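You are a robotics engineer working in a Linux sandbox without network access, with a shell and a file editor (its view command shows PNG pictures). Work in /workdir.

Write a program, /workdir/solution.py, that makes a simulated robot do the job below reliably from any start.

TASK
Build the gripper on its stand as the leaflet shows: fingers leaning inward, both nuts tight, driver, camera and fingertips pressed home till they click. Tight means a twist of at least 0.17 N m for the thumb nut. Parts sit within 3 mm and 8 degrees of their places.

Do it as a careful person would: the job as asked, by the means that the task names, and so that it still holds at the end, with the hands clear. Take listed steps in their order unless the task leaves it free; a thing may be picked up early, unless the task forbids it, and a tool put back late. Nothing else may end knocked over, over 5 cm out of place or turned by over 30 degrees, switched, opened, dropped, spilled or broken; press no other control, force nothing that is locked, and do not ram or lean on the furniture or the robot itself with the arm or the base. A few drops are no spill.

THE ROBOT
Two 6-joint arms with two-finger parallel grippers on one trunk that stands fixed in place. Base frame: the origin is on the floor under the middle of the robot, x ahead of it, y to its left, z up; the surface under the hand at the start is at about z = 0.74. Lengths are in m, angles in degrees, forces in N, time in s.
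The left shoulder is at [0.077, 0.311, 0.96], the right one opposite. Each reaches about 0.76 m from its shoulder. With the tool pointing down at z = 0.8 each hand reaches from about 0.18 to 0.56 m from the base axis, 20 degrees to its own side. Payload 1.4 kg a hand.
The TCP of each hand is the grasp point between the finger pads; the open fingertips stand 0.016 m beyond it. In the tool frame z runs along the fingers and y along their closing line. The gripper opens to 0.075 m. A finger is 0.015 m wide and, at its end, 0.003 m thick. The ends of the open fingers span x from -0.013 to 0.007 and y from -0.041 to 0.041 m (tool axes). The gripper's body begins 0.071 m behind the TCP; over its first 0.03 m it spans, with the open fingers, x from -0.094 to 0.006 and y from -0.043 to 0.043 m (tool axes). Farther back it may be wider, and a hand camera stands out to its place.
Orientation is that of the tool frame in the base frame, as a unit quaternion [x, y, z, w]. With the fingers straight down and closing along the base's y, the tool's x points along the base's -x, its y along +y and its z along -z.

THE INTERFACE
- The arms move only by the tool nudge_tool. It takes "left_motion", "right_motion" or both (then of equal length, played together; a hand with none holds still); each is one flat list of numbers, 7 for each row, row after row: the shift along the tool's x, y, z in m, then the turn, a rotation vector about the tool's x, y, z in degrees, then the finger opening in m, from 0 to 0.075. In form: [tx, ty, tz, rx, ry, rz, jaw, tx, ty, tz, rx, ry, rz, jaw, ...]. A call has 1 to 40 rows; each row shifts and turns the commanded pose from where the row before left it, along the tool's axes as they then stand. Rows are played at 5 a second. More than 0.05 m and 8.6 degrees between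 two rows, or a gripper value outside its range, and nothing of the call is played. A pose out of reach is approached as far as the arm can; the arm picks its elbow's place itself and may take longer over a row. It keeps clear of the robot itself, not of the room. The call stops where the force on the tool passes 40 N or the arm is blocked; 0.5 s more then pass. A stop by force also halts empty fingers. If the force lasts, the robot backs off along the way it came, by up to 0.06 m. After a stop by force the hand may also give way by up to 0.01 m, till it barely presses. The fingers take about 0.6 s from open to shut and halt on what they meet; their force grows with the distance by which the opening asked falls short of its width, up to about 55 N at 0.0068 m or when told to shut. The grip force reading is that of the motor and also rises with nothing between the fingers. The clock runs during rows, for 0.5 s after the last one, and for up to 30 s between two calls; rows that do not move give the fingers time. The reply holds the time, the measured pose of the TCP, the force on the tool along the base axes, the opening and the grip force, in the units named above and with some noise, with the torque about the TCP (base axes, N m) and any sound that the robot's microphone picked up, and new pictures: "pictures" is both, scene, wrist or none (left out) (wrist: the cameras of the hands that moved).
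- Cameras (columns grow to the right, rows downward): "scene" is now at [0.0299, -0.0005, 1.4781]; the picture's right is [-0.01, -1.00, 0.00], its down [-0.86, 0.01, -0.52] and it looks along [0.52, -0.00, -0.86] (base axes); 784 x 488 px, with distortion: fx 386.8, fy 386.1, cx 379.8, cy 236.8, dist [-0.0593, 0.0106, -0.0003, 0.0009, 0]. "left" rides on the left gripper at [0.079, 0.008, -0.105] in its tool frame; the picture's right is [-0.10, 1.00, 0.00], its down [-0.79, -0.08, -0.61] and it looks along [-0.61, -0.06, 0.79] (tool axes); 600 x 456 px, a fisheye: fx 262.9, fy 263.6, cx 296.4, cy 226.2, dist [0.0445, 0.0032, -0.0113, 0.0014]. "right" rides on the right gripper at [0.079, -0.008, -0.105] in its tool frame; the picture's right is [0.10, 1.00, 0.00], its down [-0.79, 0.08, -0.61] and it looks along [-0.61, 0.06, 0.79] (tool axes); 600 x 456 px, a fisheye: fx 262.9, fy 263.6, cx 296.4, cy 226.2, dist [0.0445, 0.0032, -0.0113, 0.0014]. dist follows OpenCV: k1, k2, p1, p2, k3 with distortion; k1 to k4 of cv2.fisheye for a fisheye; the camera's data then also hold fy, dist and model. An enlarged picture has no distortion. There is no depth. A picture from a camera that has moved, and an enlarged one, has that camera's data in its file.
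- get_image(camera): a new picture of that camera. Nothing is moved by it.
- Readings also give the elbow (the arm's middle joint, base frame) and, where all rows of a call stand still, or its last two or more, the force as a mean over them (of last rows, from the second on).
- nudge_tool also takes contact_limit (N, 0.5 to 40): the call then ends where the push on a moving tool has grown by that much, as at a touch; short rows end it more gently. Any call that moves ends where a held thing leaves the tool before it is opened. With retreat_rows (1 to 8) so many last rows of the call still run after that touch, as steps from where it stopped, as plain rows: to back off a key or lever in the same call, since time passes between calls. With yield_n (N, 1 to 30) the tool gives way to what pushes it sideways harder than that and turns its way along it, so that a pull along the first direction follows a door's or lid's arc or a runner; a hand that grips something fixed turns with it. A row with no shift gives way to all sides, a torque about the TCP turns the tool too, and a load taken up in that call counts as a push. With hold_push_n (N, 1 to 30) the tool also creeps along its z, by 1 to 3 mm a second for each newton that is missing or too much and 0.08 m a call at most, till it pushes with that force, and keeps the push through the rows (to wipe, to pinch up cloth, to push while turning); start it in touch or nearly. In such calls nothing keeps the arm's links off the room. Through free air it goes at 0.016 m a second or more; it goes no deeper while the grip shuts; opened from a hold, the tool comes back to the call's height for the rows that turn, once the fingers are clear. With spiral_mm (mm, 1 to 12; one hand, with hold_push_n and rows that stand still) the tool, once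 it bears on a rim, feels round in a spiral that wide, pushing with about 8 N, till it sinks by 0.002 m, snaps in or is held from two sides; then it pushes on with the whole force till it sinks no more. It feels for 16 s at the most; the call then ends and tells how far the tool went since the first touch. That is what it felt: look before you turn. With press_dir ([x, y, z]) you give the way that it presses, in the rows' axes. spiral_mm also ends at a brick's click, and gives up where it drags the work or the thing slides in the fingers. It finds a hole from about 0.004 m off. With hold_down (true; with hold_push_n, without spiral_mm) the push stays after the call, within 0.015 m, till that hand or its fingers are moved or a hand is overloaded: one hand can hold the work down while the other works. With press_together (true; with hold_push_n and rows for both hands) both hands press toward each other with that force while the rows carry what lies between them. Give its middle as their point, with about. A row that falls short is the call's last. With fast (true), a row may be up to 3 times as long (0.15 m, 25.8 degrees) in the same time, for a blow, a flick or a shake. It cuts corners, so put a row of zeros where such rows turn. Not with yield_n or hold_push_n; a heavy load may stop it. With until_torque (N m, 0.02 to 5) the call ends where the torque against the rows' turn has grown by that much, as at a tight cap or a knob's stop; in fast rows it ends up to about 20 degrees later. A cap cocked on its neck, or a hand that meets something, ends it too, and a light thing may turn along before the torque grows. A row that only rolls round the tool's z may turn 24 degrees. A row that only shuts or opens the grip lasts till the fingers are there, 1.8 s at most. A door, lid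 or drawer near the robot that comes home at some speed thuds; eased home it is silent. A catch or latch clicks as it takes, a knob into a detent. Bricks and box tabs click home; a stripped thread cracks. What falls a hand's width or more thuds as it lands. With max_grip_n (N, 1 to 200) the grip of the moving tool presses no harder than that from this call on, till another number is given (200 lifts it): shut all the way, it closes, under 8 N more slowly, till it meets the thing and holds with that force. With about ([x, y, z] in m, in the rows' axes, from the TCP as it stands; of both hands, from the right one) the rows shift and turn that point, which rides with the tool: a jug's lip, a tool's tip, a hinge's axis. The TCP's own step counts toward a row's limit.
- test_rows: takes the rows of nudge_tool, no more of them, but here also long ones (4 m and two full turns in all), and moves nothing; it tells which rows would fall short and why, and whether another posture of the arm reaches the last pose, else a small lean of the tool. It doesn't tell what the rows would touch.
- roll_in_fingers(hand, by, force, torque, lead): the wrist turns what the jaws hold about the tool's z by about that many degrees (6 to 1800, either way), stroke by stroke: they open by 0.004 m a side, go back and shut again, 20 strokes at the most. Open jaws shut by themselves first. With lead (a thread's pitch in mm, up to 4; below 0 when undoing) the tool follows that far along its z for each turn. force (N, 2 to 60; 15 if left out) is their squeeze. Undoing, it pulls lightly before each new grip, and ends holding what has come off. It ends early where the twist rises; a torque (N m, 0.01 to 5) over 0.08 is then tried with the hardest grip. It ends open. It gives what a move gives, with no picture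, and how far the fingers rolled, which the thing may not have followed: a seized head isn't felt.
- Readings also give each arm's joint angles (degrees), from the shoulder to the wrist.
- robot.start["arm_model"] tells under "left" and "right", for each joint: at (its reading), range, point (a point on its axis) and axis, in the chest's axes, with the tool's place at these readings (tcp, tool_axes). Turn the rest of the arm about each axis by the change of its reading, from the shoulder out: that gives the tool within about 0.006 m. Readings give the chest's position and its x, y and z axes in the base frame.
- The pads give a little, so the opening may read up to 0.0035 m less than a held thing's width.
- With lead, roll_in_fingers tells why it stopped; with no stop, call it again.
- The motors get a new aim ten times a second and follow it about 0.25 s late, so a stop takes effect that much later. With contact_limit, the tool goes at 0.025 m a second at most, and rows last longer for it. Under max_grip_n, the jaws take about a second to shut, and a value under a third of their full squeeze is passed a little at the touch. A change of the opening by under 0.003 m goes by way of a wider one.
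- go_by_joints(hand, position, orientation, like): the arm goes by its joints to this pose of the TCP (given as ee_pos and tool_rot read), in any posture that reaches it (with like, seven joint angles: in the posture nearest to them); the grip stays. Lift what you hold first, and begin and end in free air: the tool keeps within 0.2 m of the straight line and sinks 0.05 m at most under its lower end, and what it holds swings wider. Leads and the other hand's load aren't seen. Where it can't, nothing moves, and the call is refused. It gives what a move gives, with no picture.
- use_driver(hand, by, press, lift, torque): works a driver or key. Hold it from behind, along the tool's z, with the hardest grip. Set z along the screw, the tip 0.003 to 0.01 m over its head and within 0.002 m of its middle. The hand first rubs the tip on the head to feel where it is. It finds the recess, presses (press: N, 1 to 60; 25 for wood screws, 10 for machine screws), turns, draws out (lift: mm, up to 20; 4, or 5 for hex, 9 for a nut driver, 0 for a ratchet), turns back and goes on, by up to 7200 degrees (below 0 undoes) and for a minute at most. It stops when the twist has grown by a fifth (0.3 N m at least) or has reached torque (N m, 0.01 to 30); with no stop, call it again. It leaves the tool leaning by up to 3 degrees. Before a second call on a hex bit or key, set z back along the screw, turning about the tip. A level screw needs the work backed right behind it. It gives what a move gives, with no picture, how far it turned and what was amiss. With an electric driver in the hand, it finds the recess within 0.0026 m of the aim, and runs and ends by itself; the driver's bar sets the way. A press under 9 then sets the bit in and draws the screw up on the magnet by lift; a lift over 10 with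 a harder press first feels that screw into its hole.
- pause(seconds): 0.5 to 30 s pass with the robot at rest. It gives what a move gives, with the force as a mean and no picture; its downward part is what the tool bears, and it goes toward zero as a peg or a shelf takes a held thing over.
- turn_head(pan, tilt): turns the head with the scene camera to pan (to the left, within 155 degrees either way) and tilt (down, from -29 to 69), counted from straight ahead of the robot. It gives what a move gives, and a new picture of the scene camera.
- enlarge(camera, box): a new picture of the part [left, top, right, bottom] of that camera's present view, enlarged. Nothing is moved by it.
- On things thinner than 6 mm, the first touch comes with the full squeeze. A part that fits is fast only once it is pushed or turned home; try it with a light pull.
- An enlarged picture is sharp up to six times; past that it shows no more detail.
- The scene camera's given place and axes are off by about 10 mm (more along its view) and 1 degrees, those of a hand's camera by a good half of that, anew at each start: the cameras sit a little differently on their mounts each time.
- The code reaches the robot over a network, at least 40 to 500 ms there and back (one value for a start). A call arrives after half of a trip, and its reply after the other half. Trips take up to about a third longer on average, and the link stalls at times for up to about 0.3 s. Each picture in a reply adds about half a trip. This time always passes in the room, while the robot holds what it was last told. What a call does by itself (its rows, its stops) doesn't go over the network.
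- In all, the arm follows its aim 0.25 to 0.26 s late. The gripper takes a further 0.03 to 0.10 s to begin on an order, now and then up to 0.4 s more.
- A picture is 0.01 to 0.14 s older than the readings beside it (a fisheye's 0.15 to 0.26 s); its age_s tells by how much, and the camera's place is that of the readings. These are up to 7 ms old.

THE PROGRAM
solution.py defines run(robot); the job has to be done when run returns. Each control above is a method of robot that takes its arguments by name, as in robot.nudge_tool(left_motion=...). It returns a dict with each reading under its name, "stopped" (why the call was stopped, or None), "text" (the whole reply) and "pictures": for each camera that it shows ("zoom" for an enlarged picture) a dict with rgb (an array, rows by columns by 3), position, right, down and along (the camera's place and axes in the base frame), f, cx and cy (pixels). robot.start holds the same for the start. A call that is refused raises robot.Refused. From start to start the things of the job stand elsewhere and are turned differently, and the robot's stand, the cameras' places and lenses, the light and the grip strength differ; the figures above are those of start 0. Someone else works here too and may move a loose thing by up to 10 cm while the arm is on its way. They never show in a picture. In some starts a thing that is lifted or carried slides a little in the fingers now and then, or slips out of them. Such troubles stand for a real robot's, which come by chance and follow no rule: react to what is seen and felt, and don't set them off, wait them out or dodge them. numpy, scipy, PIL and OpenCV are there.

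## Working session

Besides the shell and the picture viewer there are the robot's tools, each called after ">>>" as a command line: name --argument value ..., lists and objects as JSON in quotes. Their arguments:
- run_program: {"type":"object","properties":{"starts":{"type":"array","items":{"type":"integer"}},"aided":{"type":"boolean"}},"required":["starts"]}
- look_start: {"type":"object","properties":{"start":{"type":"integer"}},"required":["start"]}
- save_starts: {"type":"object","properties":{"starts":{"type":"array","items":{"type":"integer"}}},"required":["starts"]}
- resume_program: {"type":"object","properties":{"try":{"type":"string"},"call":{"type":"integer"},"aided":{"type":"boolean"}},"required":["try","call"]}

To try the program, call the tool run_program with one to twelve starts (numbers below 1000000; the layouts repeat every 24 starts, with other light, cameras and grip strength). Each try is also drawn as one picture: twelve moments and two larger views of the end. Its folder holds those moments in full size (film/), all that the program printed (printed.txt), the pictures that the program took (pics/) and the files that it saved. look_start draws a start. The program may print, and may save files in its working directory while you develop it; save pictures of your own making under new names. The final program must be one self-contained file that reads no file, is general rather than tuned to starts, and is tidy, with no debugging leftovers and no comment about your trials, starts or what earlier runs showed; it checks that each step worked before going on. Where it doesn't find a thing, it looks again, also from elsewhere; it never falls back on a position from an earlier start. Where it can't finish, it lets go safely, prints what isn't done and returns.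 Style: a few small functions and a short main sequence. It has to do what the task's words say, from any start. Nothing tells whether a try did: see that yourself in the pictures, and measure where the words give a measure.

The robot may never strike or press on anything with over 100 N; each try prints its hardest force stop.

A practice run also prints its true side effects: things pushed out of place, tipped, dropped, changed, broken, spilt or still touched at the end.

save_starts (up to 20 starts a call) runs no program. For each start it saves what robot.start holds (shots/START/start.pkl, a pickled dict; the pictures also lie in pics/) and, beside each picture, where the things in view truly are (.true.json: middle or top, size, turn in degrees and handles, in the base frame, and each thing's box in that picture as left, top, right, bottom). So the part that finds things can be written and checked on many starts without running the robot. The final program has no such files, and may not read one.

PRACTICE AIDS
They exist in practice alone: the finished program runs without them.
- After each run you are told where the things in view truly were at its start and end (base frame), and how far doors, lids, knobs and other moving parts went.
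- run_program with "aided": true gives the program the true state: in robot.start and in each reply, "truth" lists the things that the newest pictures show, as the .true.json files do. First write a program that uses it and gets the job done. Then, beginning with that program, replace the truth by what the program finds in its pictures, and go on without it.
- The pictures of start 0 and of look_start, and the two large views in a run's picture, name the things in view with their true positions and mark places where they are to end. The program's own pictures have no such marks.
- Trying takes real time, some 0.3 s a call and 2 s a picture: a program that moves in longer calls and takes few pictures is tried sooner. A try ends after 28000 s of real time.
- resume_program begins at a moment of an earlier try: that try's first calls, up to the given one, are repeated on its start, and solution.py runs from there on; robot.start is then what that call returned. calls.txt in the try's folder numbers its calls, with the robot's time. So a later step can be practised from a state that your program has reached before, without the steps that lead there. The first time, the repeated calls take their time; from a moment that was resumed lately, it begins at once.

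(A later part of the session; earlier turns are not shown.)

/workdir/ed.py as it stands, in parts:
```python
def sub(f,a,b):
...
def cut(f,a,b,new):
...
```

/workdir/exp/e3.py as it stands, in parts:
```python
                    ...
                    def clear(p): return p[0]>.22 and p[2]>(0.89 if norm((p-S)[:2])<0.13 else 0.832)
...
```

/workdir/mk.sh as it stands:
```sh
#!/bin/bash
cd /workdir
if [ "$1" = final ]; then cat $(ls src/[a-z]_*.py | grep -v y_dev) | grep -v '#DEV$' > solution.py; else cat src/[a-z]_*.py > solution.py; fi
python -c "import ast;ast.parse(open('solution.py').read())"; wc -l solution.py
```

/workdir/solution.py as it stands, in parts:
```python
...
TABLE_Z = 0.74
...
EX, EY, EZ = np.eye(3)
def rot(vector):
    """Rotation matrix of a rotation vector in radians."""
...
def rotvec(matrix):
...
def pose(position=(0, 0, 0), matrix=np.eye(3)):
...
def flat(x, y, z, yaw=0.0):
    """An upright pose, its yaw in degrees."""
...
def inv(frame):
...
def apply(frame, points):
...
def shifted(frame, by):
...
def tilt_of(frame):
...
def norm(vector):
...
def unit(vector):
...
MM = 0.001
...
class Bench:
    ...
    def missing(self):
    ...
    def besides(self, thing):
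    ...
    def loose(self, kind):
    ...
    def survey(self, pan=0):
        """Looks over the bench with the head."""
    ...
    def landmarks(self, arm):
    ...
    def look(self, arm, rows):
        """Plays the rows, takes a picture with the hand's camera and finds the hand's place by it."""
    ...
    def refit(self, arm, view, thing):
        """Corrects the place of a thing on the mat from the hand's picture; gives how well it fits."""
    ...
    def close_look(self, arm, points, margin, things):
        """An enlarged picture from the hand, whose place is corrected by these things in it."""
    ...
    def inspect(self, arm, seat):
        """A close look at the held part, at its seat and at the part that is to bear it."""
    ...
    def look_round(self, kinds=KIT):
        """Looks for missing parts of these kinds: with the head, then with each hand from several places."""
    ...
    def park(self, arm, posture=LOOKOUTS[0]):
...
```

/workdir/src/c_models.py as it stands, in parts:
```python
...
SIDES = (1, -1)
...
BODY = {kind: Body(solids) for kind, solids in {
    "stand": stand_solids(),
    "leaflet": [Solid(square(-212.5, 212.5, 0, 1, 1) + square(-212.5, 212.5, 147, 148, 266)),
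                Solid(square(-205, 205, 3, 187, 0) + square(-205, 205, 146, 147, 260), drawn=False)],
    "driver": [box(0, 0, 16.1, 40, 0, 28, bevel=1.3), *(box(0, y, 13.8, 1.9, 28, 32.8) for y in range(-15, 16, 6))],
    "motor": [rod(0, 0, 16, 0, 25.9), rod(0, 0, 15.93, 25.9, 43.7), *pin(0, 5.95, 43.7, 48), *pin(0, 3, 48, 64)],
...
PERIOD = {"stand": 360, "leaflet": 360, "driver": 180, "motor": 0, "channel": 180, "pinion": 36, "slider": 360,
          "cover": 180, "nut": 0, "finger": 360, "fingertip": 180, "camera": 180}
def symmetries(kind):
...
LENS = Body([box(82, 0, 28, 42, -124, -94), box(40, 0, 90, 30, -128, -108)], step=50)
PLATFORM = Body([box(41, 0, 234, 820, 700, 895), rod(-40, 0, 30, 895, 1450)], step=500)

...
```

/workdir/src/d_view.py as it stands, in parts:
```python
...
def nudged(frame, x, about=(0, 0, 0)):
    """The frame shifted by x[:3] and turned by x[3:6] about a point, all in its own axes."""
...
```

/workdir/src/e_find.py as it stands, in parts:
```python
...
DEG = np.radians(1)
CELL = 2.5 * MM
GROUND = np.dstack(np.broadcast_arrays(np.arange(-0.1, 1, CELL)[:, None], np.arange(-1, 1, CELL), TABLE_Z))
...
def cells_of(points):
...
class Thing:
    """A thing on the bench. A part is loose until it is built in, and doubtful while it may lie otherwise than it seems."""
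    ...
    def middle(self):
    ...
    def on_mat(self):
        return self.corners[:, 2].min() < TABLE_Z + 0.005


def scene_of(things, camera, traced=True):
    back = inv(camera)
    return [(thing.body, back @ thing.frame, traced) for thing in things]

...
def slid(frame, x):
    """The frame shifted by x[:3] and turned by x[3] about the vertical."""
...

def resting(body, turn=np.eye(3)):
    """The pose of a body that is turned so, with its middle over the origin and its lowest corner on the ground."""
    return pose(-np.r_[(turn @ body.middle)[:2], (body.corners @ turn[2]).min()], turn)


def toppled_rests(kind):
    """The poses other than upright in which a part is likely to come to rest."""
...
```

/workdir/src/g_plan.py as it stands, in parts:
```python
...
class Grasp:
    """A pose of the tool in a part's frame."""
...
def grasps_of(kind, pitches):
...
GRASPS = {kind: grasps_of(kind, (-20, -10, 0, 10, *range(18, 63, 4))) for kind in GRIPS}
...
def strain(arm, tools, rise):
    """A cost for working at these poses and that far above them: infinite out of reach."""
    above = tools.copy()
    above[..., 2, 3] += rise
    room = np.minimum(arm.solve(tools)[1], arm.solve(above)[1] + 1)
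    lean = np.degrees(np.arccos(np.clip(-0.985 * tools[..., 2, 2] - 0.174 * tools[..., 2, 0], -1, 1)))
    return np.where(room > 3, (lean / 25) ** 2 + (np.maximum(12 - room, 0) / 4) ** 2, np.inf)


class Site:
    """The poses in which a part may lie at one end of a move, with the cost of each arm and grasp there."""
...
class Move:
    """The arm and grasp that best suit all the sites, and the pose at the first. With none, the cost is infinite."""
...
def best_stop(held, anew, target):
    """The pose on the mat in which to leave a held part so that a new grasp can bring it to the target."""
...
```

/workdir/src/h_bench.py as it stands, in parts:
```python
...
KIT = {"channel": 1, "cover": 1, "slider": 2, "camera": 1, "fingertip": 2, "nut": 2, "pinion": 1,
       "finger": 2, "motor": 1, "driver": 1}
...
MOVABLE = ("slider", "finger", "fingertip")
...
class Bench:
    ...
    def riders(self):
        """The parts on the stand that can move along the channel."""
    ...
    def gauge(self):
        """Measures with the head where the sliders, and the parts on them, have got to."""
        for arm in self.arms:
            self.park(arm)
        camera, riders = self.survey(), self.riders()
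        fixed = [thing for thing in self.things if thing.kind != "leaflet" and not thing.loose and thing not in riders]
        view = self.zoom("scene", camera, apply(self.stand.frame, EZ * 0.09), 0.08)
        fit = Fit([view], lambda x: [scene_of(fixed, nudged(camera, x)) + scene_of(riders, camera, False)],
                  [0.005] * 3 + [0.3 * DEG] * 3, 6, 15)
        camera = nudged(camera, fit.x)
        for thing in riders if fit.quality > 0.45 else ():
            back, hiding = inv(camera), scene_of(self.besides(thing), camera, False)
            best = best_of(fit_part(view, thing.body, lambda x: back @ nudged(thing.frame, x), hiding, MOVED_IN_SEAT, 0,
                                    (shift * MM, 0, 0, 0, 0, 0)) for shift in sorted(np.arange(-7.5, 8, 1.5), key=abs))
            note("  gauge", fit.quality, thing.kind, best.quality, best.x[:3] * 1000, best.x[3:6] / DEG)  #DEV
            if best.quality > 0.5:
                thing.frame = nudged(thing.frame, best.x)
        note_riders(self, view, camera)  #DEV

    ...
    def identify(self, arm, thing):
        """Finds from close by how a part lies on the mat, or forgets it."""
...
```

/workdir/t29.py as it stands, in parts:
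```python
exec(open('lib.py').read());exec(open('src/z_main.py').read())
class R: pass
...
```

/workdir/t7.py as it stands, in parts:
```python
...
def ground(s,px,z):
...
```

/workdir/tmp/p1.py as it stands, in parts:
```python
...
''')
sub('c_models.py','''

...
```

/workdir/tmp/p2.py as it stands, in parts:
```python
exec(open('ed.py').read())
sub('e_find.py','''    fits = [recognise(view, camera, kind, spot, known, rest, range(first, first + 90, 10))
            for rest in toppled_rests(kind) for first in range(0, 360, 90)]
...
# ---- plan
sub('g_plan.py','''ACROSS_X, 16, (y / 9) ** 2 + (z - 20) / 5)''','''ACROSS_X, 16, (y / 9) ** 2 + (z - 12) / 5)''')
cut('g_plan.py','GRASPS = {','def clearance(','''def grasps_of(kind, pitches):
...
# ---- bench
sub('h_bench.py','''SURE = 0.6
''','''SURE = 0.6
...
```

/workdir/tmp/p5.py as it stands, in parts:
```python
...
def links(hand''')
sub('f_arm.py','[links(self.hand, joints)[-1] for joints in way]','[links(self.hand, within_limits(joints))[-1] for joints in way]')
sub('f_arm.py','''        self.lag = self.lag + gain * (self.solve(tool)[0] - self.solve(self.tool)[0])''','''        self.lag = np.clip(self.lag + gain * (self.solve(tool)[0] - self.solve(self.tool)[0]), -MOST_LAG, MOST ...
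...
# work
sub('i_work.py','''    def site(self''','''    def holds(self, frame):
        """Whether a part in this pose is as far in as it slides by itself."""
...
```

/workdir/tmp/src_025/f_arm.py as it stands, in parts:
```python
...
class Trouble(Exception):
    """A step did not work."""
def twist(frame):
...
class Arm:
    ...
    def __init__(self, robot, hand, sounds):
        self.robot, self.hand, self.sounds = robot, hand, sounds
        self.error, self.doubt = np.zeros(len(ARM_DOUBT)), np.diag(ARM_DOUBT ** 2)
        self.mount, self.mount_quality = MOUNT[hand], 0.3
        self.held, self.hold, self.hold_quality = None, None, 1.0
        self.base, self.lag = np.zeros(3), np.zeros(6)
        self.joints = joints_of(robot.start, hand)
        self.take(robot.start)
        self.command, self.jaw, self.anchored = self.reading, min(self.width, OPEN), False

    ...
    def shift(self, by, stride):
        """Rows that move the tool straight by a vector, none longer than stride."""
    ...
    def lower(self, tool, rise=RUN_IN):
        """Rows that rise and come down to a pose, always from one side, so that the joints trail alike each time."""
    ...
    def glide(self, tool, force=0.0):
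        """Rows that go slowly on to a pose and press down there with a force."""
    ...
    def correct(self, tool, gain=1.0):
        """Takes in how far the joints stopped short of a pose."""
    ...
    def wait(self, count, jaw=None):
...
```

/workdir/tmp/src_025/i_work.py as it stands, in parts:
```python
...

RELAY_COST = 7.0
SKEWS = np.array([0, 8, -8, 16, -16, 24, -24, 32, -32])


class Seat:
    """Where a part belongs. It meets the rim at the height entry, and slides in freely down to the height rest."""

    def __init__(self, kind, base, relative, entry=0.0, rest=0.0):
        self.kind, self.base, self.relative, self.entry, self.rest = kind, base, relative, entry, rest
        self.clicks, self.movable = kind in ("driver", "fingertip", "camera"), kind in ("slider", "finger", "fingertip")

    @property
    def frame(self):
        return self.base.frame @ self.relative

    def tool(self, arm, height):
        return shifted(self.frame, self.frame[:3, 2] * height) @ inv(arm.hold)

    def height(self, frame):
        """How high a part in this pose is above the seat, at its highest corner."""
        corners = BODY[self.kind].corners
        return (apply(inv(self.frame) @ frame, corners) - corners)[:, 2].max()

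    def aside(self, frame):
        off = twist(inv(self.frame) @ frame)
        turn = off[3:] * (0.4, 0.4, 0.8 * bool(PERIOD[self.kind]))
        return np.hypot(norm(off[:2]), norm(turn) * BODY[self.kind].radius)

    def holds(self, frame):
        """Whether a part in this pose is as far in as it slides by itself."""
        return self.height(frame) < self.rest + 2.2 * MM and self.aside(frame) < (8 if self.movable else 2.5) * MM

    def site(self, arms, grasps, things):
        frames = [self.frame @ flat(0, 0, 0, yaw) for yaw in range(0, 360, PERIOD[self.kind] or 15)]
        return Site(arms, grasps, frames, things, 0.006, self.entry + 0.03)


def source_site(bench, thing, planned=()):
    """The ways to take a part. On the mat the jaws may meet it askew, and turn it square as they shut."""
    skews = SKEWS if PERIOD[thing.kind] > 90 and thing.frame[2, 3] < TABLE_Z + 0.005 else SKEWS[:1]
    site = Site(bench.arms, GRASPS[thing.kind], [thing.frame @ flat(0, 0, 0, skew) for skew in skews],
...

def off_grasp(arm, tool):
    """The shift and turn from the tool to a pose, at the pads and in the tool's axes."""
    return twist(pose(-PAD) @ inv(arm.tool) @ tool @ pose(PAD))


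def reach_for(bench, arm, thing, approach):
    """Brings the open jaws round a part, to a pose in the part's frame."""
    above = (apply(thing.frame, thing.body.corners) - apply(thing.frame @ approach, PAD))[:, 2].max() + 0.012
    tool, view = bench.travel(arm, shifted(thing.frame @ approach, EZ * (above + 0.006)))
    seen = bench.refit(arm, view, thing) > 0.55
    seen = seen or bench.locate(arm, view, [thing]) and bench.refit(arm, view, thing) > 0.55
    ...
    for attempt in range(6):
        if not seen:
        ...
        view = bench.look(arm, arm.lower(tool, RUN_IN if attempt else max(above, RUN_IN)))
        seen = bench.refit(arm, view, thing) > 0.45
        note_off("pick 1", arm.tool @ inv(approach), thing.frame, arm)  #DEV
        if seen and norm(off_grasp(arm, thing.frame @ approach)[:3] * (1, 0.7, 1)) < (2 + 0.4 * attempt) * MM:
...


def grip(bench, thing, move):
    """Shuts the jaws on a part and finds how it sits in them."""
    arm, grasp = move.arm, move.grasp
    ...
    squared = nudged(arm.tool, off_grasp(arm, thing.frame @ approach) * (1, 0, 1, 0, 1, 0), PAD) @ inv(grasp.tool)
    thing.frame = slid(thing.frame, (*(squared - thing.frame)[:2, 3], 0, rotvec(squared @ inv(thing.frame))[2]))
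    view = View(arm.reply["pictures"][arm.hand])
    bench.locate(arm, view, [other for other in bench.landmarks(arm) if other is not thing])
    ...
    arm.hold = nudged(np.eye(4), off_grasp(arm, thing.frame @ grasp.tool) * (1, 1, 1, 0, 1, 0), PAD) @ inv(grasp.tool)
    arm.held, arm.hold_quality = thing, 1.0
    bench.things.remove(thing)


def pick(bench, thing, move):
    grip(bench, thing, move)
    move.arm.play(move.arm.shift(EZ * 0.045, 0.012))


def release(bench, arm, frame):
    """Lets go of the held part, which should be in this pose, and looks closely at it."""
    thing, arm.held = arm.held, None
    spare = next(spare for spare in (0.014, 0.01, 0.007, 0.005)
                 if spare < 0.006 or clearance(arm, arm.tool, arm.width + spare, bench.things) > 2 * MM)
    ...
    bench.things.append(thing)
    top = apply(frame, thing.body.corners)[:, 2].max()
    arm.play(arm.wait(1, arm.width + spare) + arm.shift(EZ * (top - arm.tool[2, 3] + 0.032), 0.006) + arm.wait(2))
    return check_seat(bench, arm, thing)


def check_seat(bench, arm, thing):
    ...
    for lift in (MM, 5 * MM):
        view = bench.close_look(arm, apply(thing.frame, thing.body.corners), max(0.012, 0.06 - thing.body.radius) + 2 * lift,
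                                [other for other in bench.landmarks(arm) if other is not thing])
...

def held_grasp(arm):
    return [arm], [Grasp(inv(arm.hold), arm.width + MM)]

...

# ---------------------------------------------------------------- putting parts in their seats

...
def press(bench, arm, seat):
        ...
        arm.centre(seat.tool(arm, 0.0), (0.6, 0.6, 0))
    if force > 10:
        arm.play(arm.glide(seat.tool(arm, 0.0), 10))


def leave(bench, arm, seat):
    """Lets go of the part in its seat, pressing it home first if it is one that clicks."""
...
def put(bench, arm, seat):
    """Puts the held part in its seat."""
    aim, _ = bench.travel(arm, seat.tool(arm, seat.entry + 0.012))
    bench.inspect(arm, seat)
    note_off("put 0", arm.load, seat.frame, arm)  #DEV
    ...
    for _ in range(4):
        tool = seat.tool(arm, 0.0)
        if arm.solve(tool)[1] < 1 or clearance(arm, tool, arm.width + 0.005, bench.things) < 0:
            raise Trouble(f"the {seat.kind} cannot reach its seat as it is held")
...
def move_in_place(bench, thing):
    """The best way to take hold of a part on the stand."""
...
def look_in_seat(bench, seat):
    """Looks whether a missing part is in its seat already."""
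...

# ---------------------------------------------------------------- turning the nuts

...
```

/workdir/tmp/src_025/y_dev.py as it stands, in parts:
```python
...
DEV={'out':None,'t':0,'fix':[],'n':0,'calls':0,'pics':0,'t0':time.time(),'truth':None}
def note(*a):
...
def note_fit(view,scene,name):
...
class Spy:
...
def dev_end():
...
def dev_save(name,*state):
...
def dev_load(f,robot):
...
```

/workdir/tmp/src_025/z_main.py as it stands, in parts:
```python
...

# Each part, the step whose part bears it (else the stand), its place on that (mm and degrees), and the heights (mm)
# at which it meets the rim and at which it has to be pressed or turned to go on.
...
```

```bash
cd /workdir && cat > tmp/p3.py <<'E'
exec(open('ed.py').read())
sub('e_find.py','''        return self.corners[:, 2].min() < TABLE_Z + 0.005
''','''        return self.corners[:, 2].min() < TABLE_Z + 0.005

    @property
    def toppled(self):
        return self.on_mat and tilt_of(self.frame) > 20
''')
sub('e_find.py','''def resting(''','''def dragged(frame, to):
    """The frame shifted and turned toward another, but only as it can on a level ground."""
    return slid(frame, (*(to - frame)[:2, 3], 0, rotvec(to @ inv(frame))[2]))


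def resting(''')
sub('f_arm.py','self.held, self.hold, self.hold_quality = None, None, 1.0','self.held, self.hold, self.hold_quality, self.seat = None, None, 1.0, None')
sub('g_plan.py','''    return np.where(room > 3, (lean''','''    low = (tools[..., 2, :3] @ OUTERMOST.T).min(-1) + tools[..., 2, 3] - TABLE_Z
    return np.where((room > 3) & (low > 5 * MM), (lean''')
sub('c_models.py','''PLATFORM = ''','''OUTERMOST = MM * np.array([(x, s * y, z) for x, y, z in ((96, 21, -94), (6, 48, -70), (-94, 48, -70)) for s in SIDES])
PLATFORM = ''')
cut('i_work.py','RELAY_COST = 7.0','def off_grasp(','''RELAY_COST = 7.0
# How the jaws may meet a part on the mat: how far askew (degrees), how much wider than it (mm), and at what cost.
APPROACHES = np.array([(0, 16, 0), (0, 9, 5)] + [(s * skew, 16 + skew / 2, skew / 5) for skew in (8, 16, 24, 32) for s in SIDES])


class Seat:
    """Where a part belongs. It meets the rim at the height entry, and slides in freely down to the height rest.

    A slider meshes with the pinion only as far from the middle as its twin is."""

    def __init__(self, kind, base, relative, entry=0.0, rest=0.0, twin=None):
        self.kind, self.base, self.relative, self.entry, self.rest, self.twin = kind, base, relative, entry, rest, twin
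        self.clicks, self.movable, self.tried = kind in ("driver", "fingertip", "camera"), kind in MOVABLE, False

    @property
    def frame(self):
        travel = (inv(self.base.frame) @ self.twin.frame + self.relative)[0, 3] if self.twin else 0.0
        return self.base.frame @ self.relative @ pose(EX * travel)

    def tool(self, arm, height):
        return shifted(self.frame, self.frame[:3, 2] * height) @ inv(arm.hold)

    def height(self, frame):
        """How high a part in this pose is above the seat, at its highest corner."""
        corners = BODY[self.kind].corners
        return (apply(inv(self.frame) @ frame, corners) - corners)[:, 2].max()

    def aside(self, frame):
        off = twist(inv(self.frame) @ frame)
        turn = off[3:] * (0.4, 0.4, 0.8 * bool(PERIOD[self.kind]))
        return np.hypot(norm(off[:2]), norm(turn) * BODY[self.kind].radius)

    def holds(self, frame):
        """Whether a part in this pose is as far in as it slides by itself."""
        play = 3.2 if self.twin else 8 if self.movable else 2.5
        return self.height(frame) < self.rest + 2.2 * MM and self.aside(frame) < play * MM


def grasps_for(thing):
    """The grasps for a part as it lies."""
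    if not thing.toppled:
        return GRASPS[thing.kind]
    grasps = [grasp for grasp in grasps_of(thing.kind, range(-180, 180, 6))
              if grasp.cost < 1.7 and (thing.frame @ grasp.tool)[2, 2] < -0.5]
    slopes = [abs((thing.frame @ grasp.tool)[2, 1]) for grasp in grasps]
    return [grasp for grasp, slope in zip(grasps, slopes) if slope < min(slopes) + 0.1]


def source_site(bench, thing, planned=()):
    """The ways to take a part. On the mat the jaws may meet it askew, and turn it square as they shut."""
    turnable = PERIOD[thing.kind] > 90 and thing.on_mat and not thing.toppled
    skews, spares, costs = APPROACHES[:None if turnable else 2].T
    site = Site(bench.arms, grasps_for(thing), [thing.frame @ flat(0, 0, 0, skew) for skew in skews],
                bench.besides(thing) + list(planned), spares * MM, 0.045, 0.6)
    site.cost += costs + np.outer([300 * norm(grasp.point[:2]) ** 2 for grasp in site.grasps], abs(skews))
    return site


def free_poses(bench, body, turn):
    """Poses on the mat for a body that is turned so: in front of the stand or beside it, with room all round."""
    taken = ~bench.mat * np.uint8(1)
    for thing in bench.things:
        cv2.fillConvexPoly(taken, cv2.convexHull(cells_of(thing.corners)[:, ::-1]), 1)
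    free, back = cv2.distanceTransform(1 - taken, cv2.DIST_L2, 5) * CELL, inv(bench.stand.frame)
    rests = [flat(0, 0, 0, yaw) @ resting(body, turn) for yaw in range(0, 360, 30)]
    frames = [shifted(rest, spot) for spot in GROUND[::16, ::16][free[::16, ::16] > 0.035]
              if spot[0] > 0.23 and apply(back, spot)[1] < 0.03 and norm(apply(back, spot)) < 0.5 for rest in rests]
    frames = [frame for frame in frames if free[tuple(cells_of(apply(frame, body.probes)).T)].min() > 0.022]
    if not frames:
        raise Trouble("there is no room on the mat")
    return frames


def some(frames, count):
    return np.random.default_rng(0).permutation(frames)[:count]


def goal_site(bench, thing, seat, holder=None):
    """Where a part goes next, in any grasp or in that of its holder: to its seat, or, if it has toppled, upright."""
    arms, grasps = held_grasp(holder) if holder else (bench.arms, grasps_for(thing))
    if not thing.toppled:
        frames = [seat.frame @ turn for turn in symmetries(seat.kind)]
        return Site(arms, grasps, frames, bench.besides(thing), 0.006, seat.entry + 0.03)
    axes = np.unique([(thing.frame @ grasp.tool)[:3, 1].round(4) for grasp in grasps_for(thing)], axis=0)
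    turns = [rot(axis * angle * DEG) @ thing.frame[:3, :3] for axis in axes for angle in (40, 70, 80, 90, 100)]
    least = min(map(tilt_of, turns))
    frames = some([frame for turn in turns if tilt_of(turn) < least + 31 for frame in free_poses(bench, thing.body, turn)], 1500)
    site = Site(arms, grasps, frames, bench.besides(thing), 0.016, 0.045, 0.6)
    site.cost += [(tilt_of(frame) - least) / 3 for frame in frames]
    return site


def held_grasp(arm):
    """The arm and its grasp, reckoned a little higher, as the part may drop the last of its way."""
    return [arm], [Grasp(inv(arm.hold) @ pose(-EZ * 1.5 * MM), arm.width + MM)]


def choose(bench, seat):
    """The part to take next for a seat, and how: straight to its goal if that is easy enough."""
    options = []
    for thing in bench.loose(seat.kind):
        source, goal = source_site(bench, thing), goal_site(bench, thing, seat)
        direct, first = Move(source, goal), Move(source)
        urge = 100 * (not thing.on_mat)
        options += [(direct.cost - urge, thing, direct),
                    (first.cost + Move(goal).cost + RELAY_COST - urge, thing, first)]
    cost, thing, move = min(options, key=lambda option: option[0], default=(np.inf, None, None))
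    if np.isinf(cost):
        raise Trouble(f"no {seat.kind} is in sight and within reach")
    return thing, move


def examine(bench, thing):
    """Goes to see from close by how a part lies."""
    above = flat(*thing.middle[:2], thing.corners[:, 2].max())
    move = Move(Site(bench.arms, GRASPS["motor"], [above], bench.things, 0.035, 0.02))
    if np.isfinite(move.cost):
        move.arm.wait(0, move.opening)
        bench.travel(move.arm, move.frame @ move.grasp.tool)
        bench.identify(move.arm, thing)


''')
sub('i_work.py','(apply(thing.frame, thing.body.corners) - apply','(thing.corners - apply')
sub('i_work.py','bench.close_look(arm, apply(thing.frame, thing.body.corners),','bench.close_look(arm, thing.corners,')
sub('i_work.py','''        seen = bench.refit(arm, view, thing) > 0.45
''','''        seen = bench.refit(arm, view, thing) > 0.45 or not thing.on_mat
''')
sub('i_work.py','''def grip(bench, thing, move):
    """Shuts the jaws on a part and finds how it sits in them."""''','''def grip(bench, thing, move, seat):
    """Shuts the jaws on the part for a seat and finds how it sits in them."""''')
sub('i_work.py','''    thing.frame = slid(thing.frame, (*(squared - thing.frame)[:2, 3], 0, rotvec(squared @ inv(thing.frame))[2]))
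''','''    thing.frame = dragged(thing.frame, squared)
''')
sub('i_work.py','arm.held, arm.hold_quality = thing, 1.0','arm.held, arm.hold_quality, arm.seat = thing, 1.0, seat')
sub('i_work.py','''def pick(bench, thing, move):
    grip(bench, thing, move)''','''def pick(bench, thing, move, seat):
    grip(bench, thing, move, seat)''')
sub('i_work.py','''    top = apply(frame, thing.body.corners)[:, 2].max()
    arm.play(arm.wait(1, arm.width + spare) + arm.shift(EZ * (top - arm.tool[2, 3] + 0.032), 0.006) + arm.wait(2))
''','''    rise = thing.corners[:, 2].max() - arm.tool[2, 3] + 0.032
    arm.play(arm.wait(2, arm.width + spare) + arm.shift(EZ * rise, 0.006) + arm.wait(2))
''')
sub('i_work.py','for spare in (0.014, 0.01, 0.007, 0.005)','for spare in (0.02, 0.014, 0.01, 0.007, 0.005)')
cut('i_work.py','''def held_grasp(arm):
    return''','''# ---------------------------------------------------------------- putting''','''def lay(bench, arm, frame):
    """Leaves the held part on the mat in this pose."""
    def tool(height):
        return shifted(frame, EZ * height) @ inv(arm.hold)

    thing, toppled = arm.held, arm.held.toppled
    note("! down", thing.kind, (frame[:2, 3] * 1000).round(), round(tilt_of(frame)))  #DEV
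    arm.correct(bench.travel(arm, tool(0.014))[0])
    bench.inspect(arm, Seat(thing.kind, bench.stand, inv(bench.stand.frame) @ frame))
    for _ in range(3):
        bench.look(arm, arm.lower(tool(-MM)))
        if apply(arm.load, thing.body.corners)[:, 2].min() < TABLE_Z + MM:
            break
        arm.correct(tool(-MM), 0.8)
    if not release(bench, arm, dragged(frame, arm.load)) or toppled:
        bench.identify(arm, thing)


def set_down(bench, arm):
    """Leaves the held part on a free spot of the mat, from which it is easy to bring to its goal."""
    thing = arm.held
    frames = some(free_poses(bench, thing.body, thing.frame[:3, :3] if thing.toppled else np.eye(3)), 1000)
    lay(bench, arm, best_stop(Site(*held_grasp(arm), frames, bench.things, 0.016, 0.045, 0.6),
                              Site(bench.arms, grasps_for(thing), frames, bench.things, 0.016, 0.045, 0.6),
                              goal_site(bench, thing, arm.seat)))


''')
sub('i_work.py','''    if force > 10:
        arm.play(arm.glide(seat.tool(arm, 0.0), 10))
''','''    arm.play(arm.glide(seat.tool(arm, 0.0), force / 4))
''')
sub('i_work.py','''    """Puts the held part in its seat."""
''','''    """Puts the held part in its seat."""
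    seat.tried = True
''')
sub('i_work.py','''        tool = seat.tool(arm, 0.0)
        if arm.solve''','''        tool = seat.tool(arm, 1.5 * MM)
        if arm.solve''')
sub('i_work.py','''# ---------------------------------------------------------------- turning the nuts''','''def shift_finger(bench, finger, by):
    """Takes hold of a finger and moves it outward with its slider."""
    move, outward = move_in_place(bench, finger), unit(finger.frame[:3, 0] * (1, 1, 0))
    arm, fixed = move.arm, [thing for thing in bench.landmarks(move.arm) if thing.kind not in MOVABLE]

    def place():
        bench.close_look(arm, finger.frame[:3, 3], 0.07, fixed)
        return apply(arm.tool @ inv(move.grasp.tool), EZ * 0.007) @ outward

    note("=====", "shift", True, arm.hand, round(tilt_of(-move.grasp.tool)), move.grasp.point * 1000, move.cost, by * 1000)  #DEV
    arm.wait(0, move.opening)
    reach_for(bench, arm, finger, move.grasp.tool)
    arm.play(arm.wait(2, 0.0), max_grip_n=200)
    aim = place() + by
    for _ in range(8):
        arm.play(arm.shift(outward * (0.6 * by + np.sign(by) * 0.4 * MM), 0.7 * MM) + arm.wait(2))
        by = aim - place()
        note("! left to go", by * 1000, np.array(arm.reply[arm.hand + "_ft_force"]))  #DEV
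        if abs(by) < 0.45 * MM or abs(by) > 12 * MM:
            break
    arm.play(arm.wait(2, move.opening) + arm.shift(EZ * 0.07, 0.008))


# ---------------------------------------------------------------- turning the nuts''')
cut('z_main.py','# Each part, the step','','''# The sliders go this far from the middle (mm): a little outward of their places, as the fingers lean inward in their play.
SPREAD = 36.2
# Each part, the step whose part bears it (else the stand), its place on that (mm and degrees), and the heights (mm)
# at which it meets the rim and at which it has to be pressed or turned to go on.
STEPS = [("driver", None, (-37, 0, 25.6, 0), 9.3, 4.2), ("motor", None, (0, 0, 25.6, 0), 12.4, 0),
         ("channel", None, (0, 0, 70.1, 0), 35.8, 0), ("pinion", 1, (0, 0, 49.6, -6.3), 14.4, 0),
         ("slider", None, (SPREAD, 0, 75.2, 0), 10.5, 0), ("slider", None, (-SPREAD, 0, 75.2, 180), 10.5, 0),
         ("cover", None, (0, 0, 85.7, 0), 20.2, 0),
         ("nut", None, (66, 0, 93.6, 0), 12.3, 6.4), ("nut", None, (-66, 0, 93.6, 0), 12.3, 6.4),
         ("finger", 4, (0, 0, 21, 0), 14, 0), ("finger", 5, (0, 0, 21, 0), 14, 0),
         ("fingertip", 9, (-12, 0, 54.2, 0), 13.3, 4.2), ("fingertip", 10, (-12, 0, 54.2, 0), 13.3, 4.2),
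         ("camera", None, (0, -46, 44, 0), 8.9, 4.2)]


def seat_of(step, stand, built):
    kind, on, (x, y, z, yaw), entry, rest = step
    twin = built[-1] if kind == "slider" == built[-1].kind else None
    return Seat(kind, built[on] if on else stand, flat(x * MM, y * MM, z * MM, yaw), entry * MM, rest * MM, twin)


def back_off(bench):
    """Brings the hands clear, leaving a held part in its seat if it is there, else on the mat."""
    for arm in bench.arms:
        if arm.held and (arm.seat.holds(arm.load) or arm.seat.clicks and bench.clicked):
            leave(bench, arm, arm.seat)
        if not arm.held and arm.jaw == 0:
            arm.play(arm.wait(1, arm.width + 0.012))
        if arm.tool[2, 3] < TABLE_Z + 0.2:
            arm.play(arm.shift(EZ * 0.045, 0.005))
        if arm.held:
            set_down(bench, arm)
        bench.park(arm)


def persist(action, bench, *arguments):
    """Does an action until it succeeds, beginning anew after each trouble."""
    for attempt in range(8):
        try:
            if attempt:
                back_off(bench)
            return action(bench, *arguments)
        except (Trouble, bench.robot.Refused) as trouble:
            reason = str(trouble)
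            print("trouble:", reason)
            note("TROUBLE", trouble)  #DEV
    raise Trouble(reason)


def look_over(bench, seat):
    """Makes sure of where and how the loose parts lie."""
    bench.survey()
    if seat.tried and seat.kind in bench.missing():
        look_in_seat(bench, seat)
    if bench.missing():
        bench.look_round()
    for thing in [thing for thing in bench.things if thing.doubtful]:
        examine(bench, thing)


def make_room(bench, built):
    """Moves the loose parts that would be out of reach by the time of their turn."""
    planned = []
    for step in STEPS[len(built):]:
        seat = seat_of(step, bench.stand, built + planned)
        for thing in bench.loose(seat.kind):
            if planned and thing.on_mat and not thing.stays_in_reach:
                now = Move(source_site(bench, thing))
                if Move(source_site(bench, thing, planned)).cost > now.cost + RELAY_COST:
                    pick(bench, thing, now, seat)
                    set_down(bench, now.arm)
        planned.append(Thing(seat.kind, seat.frame))
    for thing in bench.things:
        thing.stays_in_reach = True


def fetch(bench, seat):
    """Takes a part to its seat or sets it upright; where one grasp will not do, to a better place on the mat."""
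    thing, move = choose(bench, seat)
    pick(bench, thing, move, seat)
    onward = Move(goal_site(bench, thing, seat, move.arm))
    if onward.cost >= Move(goal_site(bench, thing, seat)).cost + RELAY_COST + 1:
        set_down(bench, move.arm)
    elif thing.toppled:
        lay(bench, move.arm, onward.frame)
    else:
        move.arm.hold = move.arm.hold @ inv(onward.frame) @ seat.frame
        put(bench, move.arm, seat)


def fit(bench, seat, built):
    """Works on until a part is seen in its seat and, if it is to click, has clicked; gives the part."""
    look_over(bench, seat)
    make_room(bench, built)
    for _ in range(8):
        thing = min(bench.loose(seat.kind), key=lambda thing: norm((thing.frame - seat.frame)[:3, 3]), default=None)
        if not thing or not (seat.holds(thing.frame) or seat.clicks and bench.clicked):
            fetch(bench, seat)
            if seat.kind in ("slider", "cover", "finger"):
                bench.gauge()
        elif seat.clicks and not bench.clicked:
            move = move_in_place(bench, thing)
            grip(bench, thing, move, seat)
            move.arm.play(move.arm.glide(seat.tool(move.arm, 5 * MM)))
            leave(bench, move.arm, seat)
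        else:
            if not seat.movable and seat.kind != "motor":
                thing.frame = shifted(seat.frame, EZ * seat.rest * (not seat.clicks))
            thing.loose = False
            return thing
    raise Trouble(f"the {seat.kind} does not stay in its seat")


def centre_fingers(bench):
    """Moves the fingers along the channel until both stand in their places."""
    def short(finger):
        return SPREAD * MM - abs(apply(inv(bench.stand.frame) @ finger.frame, EZ * 0.007)[0])

    for attempt in range(6):
        bench.gauge()
        finger = max((thing for thing in bench.riders() if thing.kind == "finger"), key=lambda thing: abs(short(thing)))
        if abs(short(finger)) < (0.9 + 0.1 * attempt) * MM:
            return
        shift_finger(bench, finger, short(finger))
    raise Trouble("the fingers do not stay in their places")


def build(bench, built):
    for step in STEPS[len(built):]:
        dev_save(len(built), bench, built)  #DEV
        seat = seat_of(step, bench.stand, built)
        bench.sounds.clear()
        thing = persist(fit, bench, seat, built)
        for _ in range(2 * (seat.kind == "nut")):
            persist(screw_down, bench, thing, seat)
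        built.append(thing)


def run(robot):
    robot = Spy(robot)  #DEV
    bench, built = Bench(robot), []
    try:
        persist(Bench.get_bearings, bench)
        note("missing", bench.missing())  #DEV
        build(bench, built)
        dev_save(len(built), bench, built)  #DEV
        persist(centre_fingers, bench)
        print("The gripper is built.")
    except Trouble as trouble:
        print(f"Given up, as {trouble}. Not done:", *(f"{step[0]}," for step in STEPS[len(built):]), "centring.")
        note("NOT DONE", trouble)  #DEV
    try:
        persist(back_off, bench)
    except Trouble as trouble:
        print(f"The hands are not clear, as {trouble}.")
    dev_end()  #DEV
''')
E
python tmp/p3.py && cat >> src/y_dev.py <<'E'
def true_pose(th):
    T=[t for t in DEV['truth'] or [] if th.kind==t['name'].split()[-1] and norm(t['centre']-th.middle)<.04]
    return T and (T[0]['centre'],T[0]['tilt'])
def note_riders(bench,view,camera):
    DEV['n']+=1;note_fit(view,scene_of([t for t in bench.things if t.kind!='leaflet'],camera),DEV['n']);B=inv(bench.stand.frame)
    f=lambda L:' '.join(f'{k[0]}{k[-1]}{x:+.1f}' for k,x in sorted(L))
    T=[(t['name'].split()[-1],apply(B,t['centre'])*1000) for t in DEV['truth'] or [] if t['centre'][2]>.81];c=[p[0] for k,p in T if k in('channel','cover','pinion')]
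    note('! riders',DEV['n'],f([(t.kind,apply(B,t.middle)[0]*1000) for t in bench.riders()]),'true',f([(k,p[0]-np.mean(c)) for k,p in T if k in MOVABLE and c]))
E
./mk.sh; python -m pyflakes solution.py 2>/dev/null | head; cat exp/e11.py
```

```text
2108 solution.py

def run(robot):
    robot=Spy(robot);bench,built=dev_load('/workdir/runs/019_start7/ck_8_178.pkl',robot)
    for a in bench.arms:
        a.clicked=False;a.take(robot.start);a.command=a.reading;a.anchored=False;a.jaw=min(a.width,OPEN)
    nut=built[7];seat=Seat(bench.stand,flat(.066,0,.0936,0));h=1.46*MM;nut.frame=shifted(seat.frame,EZ*h)
    arm,G=nut_arc(bench,nut,seat);note('arc',arm.hand,G[0].pitch,len(G)*8-8)
    arm.play(arm.shift(EZ*.03,.01))
    T=lambda g:shifted(seat.frame,EZ*h)@g.tool
    arm.wait(0,.036)
    aim,_=bench.travel(arm,shifted(T(G[0]),EZ*.015));arm.correct(aim);arm.play(arm.lower(T(G[0])));check_seat(bench,arm,nut)
    arm.lag=np.zeros(6)
    def tr():
        t=min((t for t in DEV['truth'] if 'nut' in t['name']),key=lambda t:norm(t['centre']-seat.frame[:3,3]));return t['yaw'],t['foot_top_z'][0],t['tilt']
    for k,(grip,ut) in enumerate([(10,None)]*9+[(10,None),(15,None),(20,.1),(20,.2),(30,.2),(30,.3),(200,.3),(200,.4),(200,.6)]):
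        arm.play(arm.wait(1,0.0)+arm.wait(2),max_grip_n=grip);t0=arm.reply[arm.hand+'_wrist_torque'][2];w=arm.width;y0=yaw_of(arm.reading@pose(matrix=rot(EY*np.pi)))
        st=arm.play(arm.through([arm.solve(T(g))[0] for g in G[1:]]),**({'until_torque':ut} if ut else {}));r=arm.reply;y1=yaw_of(arm.reading@pose(matrix=rot(EY*np.pi)))
        arm.play(arm.wait(1,.036));t1=arm.reply[arm.hand+'_wrist_torque'][2]
        if st: arm.anchor()
        arm.play(arm.through([arm.solve(T(g))[0] for g in G[max(0,int((y0-y1)%360/8)-1)::-1]])+arm.wait(1))
        nut.frame=shifted(seat.frame,EZ*h);check_seat(bench,arm,nut);h=max((nut.frame-seat.frame)[2,3],0)
        note('RES',k,grip,ut,st,'turn',y0-y1,'w',w*1000,r[arm.hand+'_gripper_force'],t0,np.array(r[arm.hand+'_wrist_torque']),t1,np.array(r[arm.hand+'_ft_force']),'h',(nut.frame-seat.frame)[2,3]*1000,tr())
    note([t for t in DEV['truth'] if 'nut' in t['name']])
```

```bash
cd /workdir && python - <<'E'
exec(open('ed.py').read())
sub('h_bench.py','''            if best.quality > 0.5:
                thing.frame = nudged(thing.frame, best.x)
        note_riders''','''            if best.support > 22:
                thing.frame = nudged(thing.frame, best.x)
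        note_riders''')
sub('h_bench.py','thing.kind, best.quality, best.x[:3] * 1000, best.x[3:6] / DEG)  #DEV','thing.kind, best.quality, best.support, best.x[:3] * 1000, best.x[3:6] / DEG)  #DEV')
E
cat > t31.py <<'E'
exec(open('lib.py').read());exec(open('src/z_main.py').read())
class R: pass
bench,built=dev_load('runs/025_start42/ck_3_91.pkl',R())
rng=np.random.default_rng(1)
for k in KIT:
    if k=='cover': continue
    bench.things=[t for t in bench.things if not t.loose]
    seat=Seat(k,bench.stand,np.eye(4))
    for r in toppled_rests(k):
        bench.things=[t for t in bench.things if not t.loose]
        th=Thing(k,flat(rng.uniform(.35,.55),rng.uniform(.1,.3),TABLE_Z,rng.uniform(0,360))@r);bench.things.append(th)
        t=time.time()
        src,goal=source_site(bench,th),goal_site(bench,th,seat);d,f,g=Move(goal,src),Move(src),Move(goal)
        print(k,r[2,:3].round(1),len(src.grasps),'direct %.1f'%d.cost,'pick',round(tilt_of(-th.frame@d.grasp.tool)),'lay',round(tilt_of(-d.frame@d.grasp.tool)),'tilt',round(tilt_of(d.frame)),'first %.1f goal %.1f'%(f.cost,g.cost),'t %.0f'%(time.time()-t),flush=True)
E
timeout 550 python t31.py
```

```text
channel [ 0.  0. -1.] 126 direct 5.4 pick 36 lay 64 tilt 80 first 0.0 goal 0.9 t 2
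slider [ 0.6  0.7 -0.4] 36 direct inf pick 59 lay 124 tilt 52 first 1.5 goal 2.4 t 0
slider [ 0.6  0.2 -0.8] 38 direct 9.8 pick 33 lay 60 tilt 55 first 0.3 goal 1.5 t 1
slider [-1.   0.  -0.1] 40 direct 5.9 pick 43 lay 47 tilt 7 first 0.2 goal 1.3 t 0
slider [ 0.   0.9 -0.5] 40 direct 12.5 pick 16 lay 54 tilt 48 first 0.0 goal 1.0 t 0
slider [-0.  -0.9 -0.5] 40 direct 7.2 pick 34 lay 56 tilt 28 first 0.0 goal 1.0 t 0
camera [0. 1. 0.] 40 direct 4.0 pick 48 lay 42 tilt 0 first 0.0 goal 0.6 t 1
camera [-1.  0.  0.] 114 direct 9.6 pick 18 lay 52 tilt 20 first 0.0 goal 0.6 t 1
camera [-0.  -0.5 -0.8] 40 direct inf pick 32 lay 132 tilt 48 first 0.1 goal 1.0 t 1
camera [ 0.  0. -1.] 166 direct 5.8 pick 48 lay 52 tilt 80 first 0.0 goal 0.9 t 2
fingertip [0. 1. 0.] 40 direct 4.0 pick 48 lay 42 tilt 0 first 0.0 goal 0.6 t 0
fingertip [-1.  0.  0.] 38 direct inf pick 54 lay 36 tilt 0 first 0.0 goal 0.6 t 0
fingertip [ 0.  0. -1.] 82 direct 7.3 pick 42 lay 48 tilt 90 first 0.0 goal 0.9 t 1
nut [ 0.6 -0.1  0.8] 80 direct 0.8 pick 29 lay 11 tilt 3 first 0.0 goal 0.0 t 1
nut [-0.9  0.5  0. ] 38 direct 8.3 pick 48 lay 32 tilt 10 first 0.0 goal 0.6 t 1
nut [ 0.  0. -1.] 488 direct 9.8 pick 36 lay 44 tilt 100 first 0.0 goal 0.9 t 7
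pinion [-0.8  0.6 -0.3] 40 direct 7.5 pick 44 lay 46 tilt 20 first 0.0 goal 1.1 t 1
pinion [ 0.  0. -1.] 607 direct 9.8 pick 36 lay 44 tilt 100 first 0.0 goal 0.9 t 9
finger [-0.6  0.8 -0.3] 34 direct 8.9 pick 52 lay 64 tilt 37 first 2.0 goal 3.1 t 0
finger [-0.6 -0.8 -0.3] 34 direct 7.9 pick 52 lay 64 tilt 37 first 1.6 goal 3.1 t 0
finger [ 0.   1.  -0.1] 40 direct 4.9 pick 47 lay 43 tilt 5 first 0.4 goal 0.9 t 0
finger [1.  0.  0.1] 80 direct 3.6 pick 28 lay 52 tilt 2 first 0.0 goal 0.1 t 1
finger [-0.9  0.  -0.4] 80 direct 7.2 pick 34 lay 56 tilt 22 first 0.0 goal 1.0 t 1
finger [-0.  -1.  -0.1] 40 direct inf pick 59 lay 31 tilt 5 first 1.8 goal 0.9 t 1
motor [-0.1  1.   0. ] 152 direct 3.9 pick 49 lay 41 tilt 6 first 0.0 goal 0.6 t 2
driver [-1.  0.  0.] 76 direct 6.9 pick 30 lay 50 tilt 10 first 0.0 goal 0.6 t 1
driver [0. 1. 0.] 40 direct 4.9 pick 48 lay 42 tilt 0 first 0.5 goal 1.1 t 1
driver [ 0.  0. -1.] 124 direct 8.3 pick 48 lay 42 tilt 90 first 0.0 goal 0.9 t 2
```

```bash
cd /workdir && ./mk.sh
```

```text
2108 solution.py
```

>>> run_program --starts '[49,53,55,57]' --aided true

```text
start 49: the program ran to its end; ended at 2237 s after 706 calls; force stops 0; side effects: none; picture: runs/026_start49/film.png
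truly, at the start (base frame, m): gear motor middle [0.283, -0.109, 0.772], turned 78.0 degrees; guide channel middle [0.357, 0.363, 0.748], turned -84.0 degrees; pinion middle [0.463, 0.332, 0.751], turned 49.0 degrees; slotted cover middle [0.412, -0.34, 0.744], turned 61.0 degrees; toothed slider middle [0.682, 0.269, 0.757], turned 48.0 degrees; gripper finger middle [0.686, -0.333, 0.774], turned -10.0 degrees; toothed slider middle [0.515, 0.388, 0.757], turned 180.0 degrees; gripper finger middle [0.357, -0.224, 0.774], turned -143.0 degrees; motor driver middle [0.455, 0.182, 0.756], turned -111.0 degrees; thumb nut middle [0.612, -0.337, 0.747], turned -82.0 degrees; rubber fingertip middle [0.454, 0.126, 0.753], turned 155.0 degrees; thumb nut middle [0.35, -0.149, 0.747], turned 140.0 degrees; rubber fingertip middle [0.442, -0.224, 0.753], turned -178.0 degrees; palm camera middle [0.399, 0.174, 0.754], turned 80.0 degrees; leaflet middle [0.67, -0.065, 0.873], turned -91.0 degrees
truly, at the end (base frame, m): gear motor middle [0.485, -0.049, 0.798], turned 44.0 degrees; guide channel middle [0.486, -0.05, 0.818], turned -90.0 degrees; pinion middle [0.485, -0.049, 0.826], turned -18.0 degrees; slotted cover middle [0.485, -0.049, 0.83], turned 90.0 degrees; gripper finger middle [0.486, -0.013, 0.87], turned 90.0 degrees; toothed slider middle [0.486, -0.07, 0.833], turned -91.0 degrees; gripper finger middle [0.486, -0.083, 0.87], turned -91.0 degrees; motor driver middle [0.485, -0.013, 0.783], turned 90.0 degrees; thumb nut middle [0.485, 0.016, 0.841], turned -66.0 degrees; rubber fingertip middle [0.485, -0.023, 0.903], turned 89.0 degrees; thumb nut middle [0.485, -0.116, 0.841], turned 24.0 degrees; rubber fingertip middle [0.486, -0.073, 0.903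], turned 88.0 degrees; palm camera middle [0.439, -0.05, 0.799], turned 90.0 degrees
trouble: the channel is not where it was
trouble: the pinion is not where it was
trouble: the finger is not where it was
trouble: the finger is not where it was
trouble: the finger is not where it was
trouble: the finger is not where it was
trouble: the finger is not where it was
trouble: the finger is not where it was
trouble: the finger is not where it was
trouble: the finger is not where it was
Given up, as the finger is not where it was. Not done: centring.

start 53: the program ran to its end; ended at 3318 s after 1068 calls; force stops 0; side effects: none; picture: runs/026_start53/film.png
truly, at the start (base frame, m): gear motor middle [0.63, 0.209, 0.772], turned -32.0 degrees; guide channel middle [0.35, 0.177, 0.748], turned 63.0 degrees; pinion middle [0.519, 0.13, 0.751], turned -3.0 degrees; slotted cover middle [0.329, -0.403, 0.744], turned -116.0 degrees; toothed slider middle [0.254, -0.025, 0.757], turned -13.0 degrees; gripper finger middle [0.446, -0.412, 0.774], turned 132.0 degrees; toothed slider middle [0.427, 0.356, 0.757], turned -80.0 degrees; gripper finger middle [0.542, -0.154, 0.774], turned 31.0 degrees; motor driver middle [0.557, -0.219, 0.756], turned 85.0 degrees; thumb nut middle [0.392, -0.517, 0.747], turned -48.0 degrees; rubber fingertip middle [0.402, 0.034, 0.753], turned 33.0 degrees; thumb nut middle [0.316, 0.055, 0.747], turned 137.0 degrees; rubber fingertip middle [0.533, -0.305, 0.753], turned 17.0 degrees; palm camera middle [0.537, -0.069, 0.754], turned -144.0 degrees
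truly, at the end (base frame, m): gear motor middle [0.435, -0.1, 0.798], turned -76.0 degrees; guide channel middle [0.435, -0.1, 0.818], turned 90.0 degrees; pinion middle [0.435, -0.1, 0.826], turned 12.0 degrees; slotted cover middle [0.435, -0.101, 0.83], turned -90.0 degrees; gripper finger middle [0.435, -0.129, 0.87], turned -91.0 degrees; toothed slider middle [0.436, -0.082, 0.833], turned 91.0 degrees; gripper finger middle [0.443, -0.084, 0.868], turned 95.0 degrees; motor driver middle [0.435, -0.063, 0.783], turned -90.0 degrees; thumb nut middle [0.435, -0.034, 0.841], turned 166.0 degrees; rubber fingertip middle [0.444, -0.092, 0.901], turned 95.0 degrees; thumb nut middle [0.435, -0.166, 0.841], turned 8.0 degrees; rubber fingertip middle [0.436, -0.119, 0.903], turned 89.0 degrees; palm camera middle [0.544, -0.07, 0.754], turned -146.0 degrees
trouble: the slider is not where it was
trouble: the nut does not come tight
trouble: the finger does not go into its seat
trouble: the finger does not go into its seat
trouble: the grip missed the camera
trouble: the camera is not where it was
trouble: the grip missed the camera
trouble: the camera is not where it was
trouble: the grip missed the camera
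trouble: the camera is not where it was
trouble: the grip missed the camera
trouble: the camera is not where it was
Given up, as the camera is not where it was. Not done: camera, centring.

start 55: the program ran to its end; ended at 1890 s after 709 calls; force stops 0; side effects: none; picture: runs/026_start55/film.png
truly, at the start (base frame, m): gear motor middle [0.553, -0.027, 0.772], turned -155.0 degrees; guide channel middle [0.283, 0.405, 0.748], turned -65.0 degrees; pinion middle [0.584, 0.165, 0.751], turned 81.0 degrees; slotted cover middle [0.378, -0.437, 0.744], turned -50.0 degrees; toothed slider middle [0.253, 0.031, 0.757], turned 73.0 degrees; gripper finger middle [0.282, -0.217, 0.774], turned 76.0 degrees; toothed slider middle [0.417, 0.349, 0.757], turned -159.0 degrees; gripper finger middle [0.334, -0.256, 0.774], turned 144.0 degrees; motor driver middle [0.321, 0.155, 0.756], turned -131.0 degrees; thumb nut middle [0.322, 0.023, 0.747], turned -102.0 degrees; rubber fingertip middle [0.236, -0.097, 0.753], turned 76.0 degrees; thumb nut middle [0.415, 0.09, 0.747], turned -67.0 degrees; rubber fingertip middle [0.298, -0.076, 0.753], turned 180.0 degrees; palm camera middle [0.39, 0.142, 0.754], turned -144.0 degrees
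truly, at the end (base frame, m): gear motor middle [0.435, -0.049, 0.798], turned -127.0 degrees; guide channel middle [0.435, -0.049, 0.818], turned 90.0 degrees; pinion middle [0.435, -0.05, 0.826], turned 45.0 degrees; slotted cover middle [0.435, -0.049, 0.83], turned 90.0 degrees; toothed slider middle [0.435, -0.066, 0.833], turned -90.0 degrees; gripper finger middle [0.435, -0.02, 0.87], turned 90.0 degrees; gripper finger middle [0.436, -0.079, 0.87], turned -90.0 degrees; motor driver middle [0.435, -0.013, 0.783], turned 90.0 degrees; thumb nut middle [0.435, -0.116, 0.841], turned -125.0 degrees; rubber fingertip middle [0.435, -0.03, 0.903], turned 90.0 degrees; thumb nut middle [0.435, 0.016, 0.841], turned -29.0 degrees; rubber fingertip middle [0.436, -0.069, 0.903], turned 89.0 degrees; palm camera middle [0.389, -0.05, 0.799], turned -90.0 degrees
The gripper is built.

start 57: the program ran to its end; ended at 253 s after 100 calls; force stops 0; side effects: none; picture: runs/026_start57/film.png
truly, at the start (base frame, m): gear motor middle [0.564, 0.199, 0.772], turned -116.0 degrees; guide channel middle [0.32, 0.366, 0.748], turned -8.0 degrees; pinion middle [0.599, -0.051, 0.751], turned 91.0 degrees; slotted cover middle [0.416, -0.454, 0.744], turned -73.0 degrees; toothed slider middle [0.323, 0.177, 0.757], turned 158.0 degrees; gripper finger middle [0.525, -0.114, 0.774], turned -61.0 degrees; toothed slider middle [0.323, 0.079, 0.757], turned -88.0 degrees; gripper finger middle [0.286, -0.361, 0.774], turned -146.0 degrees; motor driver middle [0.331, 0.265, 0.756], turned -94.0 degrees; thumb nut middle [0.256, -0.204, 0.747], turned -7.0 degrees; rubber fingertip middle [0.372, -0.257, 0.753], turned 99.0 degrees;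 thumb nut middle [0.394, 0.059, 0.747], turned -1.0 degrees; rubber fingertip middle [0.504, -0.247, 0.753], turned 61.0 degrees; palm camera middle [0.313, -0.116, 0.754], turned -130.0 degrees
truly, at the end (base frame, m): gear motor middle [0.435, -0.1, 0.798], turned -178.0 degrees; guide channel middle [0.32, 0.366, 0.748], turned -8.0 degrees; pinion middle [0.599, -0.051, 0.751], turned 91.0 degrees; slotted cover middle [0.416, -0.454, 0.744], turned -73.0 degrees; toothed slider middle [0.323, 0.177, 0.757], turned 158.0 degrees; gripper finger middle [0.525, -0.114, 0.774], turned -61.0 degrees; toothed slider middle [0.323, 0.079, 0.757], turned -88.0 degrees; gripper finger middle [0.286, -0.361, 0.774], turned -146.0 degrees; motor driver middle [0.435, -0.063, 0.783], turned 90.0 degrees; thumb nut middle [0.256, -0.204, 0.747], turned -7.0 degrees; rubber fingertip middle [0.372, -0.257, 0.753], turned 99.0 degrees; thumb nut middle [0.394, 0.059, 0.747], turned -1.0 degrees; rubber fingertip middle [0.504, -0.247, 0.753], turned 61.0 degrees; palm camera middle [0.313, -0.116, 0.754], turned -130.0 degrees
trouble: the arm fell short of its way
trouble: the arm fell short of its way
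trouble: the arm fell short of its way
trouble: the arm fell short of its way
trouble: the arm fell short of its way
trouble: the arm fell short of its way
trouble: the arm fell short of its way
trouble: the arm fell short of its way
Given up, as the arm fell short of its way. Not done: channel, pinion, slider, slider, cover, nut, nut, finger, finger, fingertip, fingertip, camera, centring.
```

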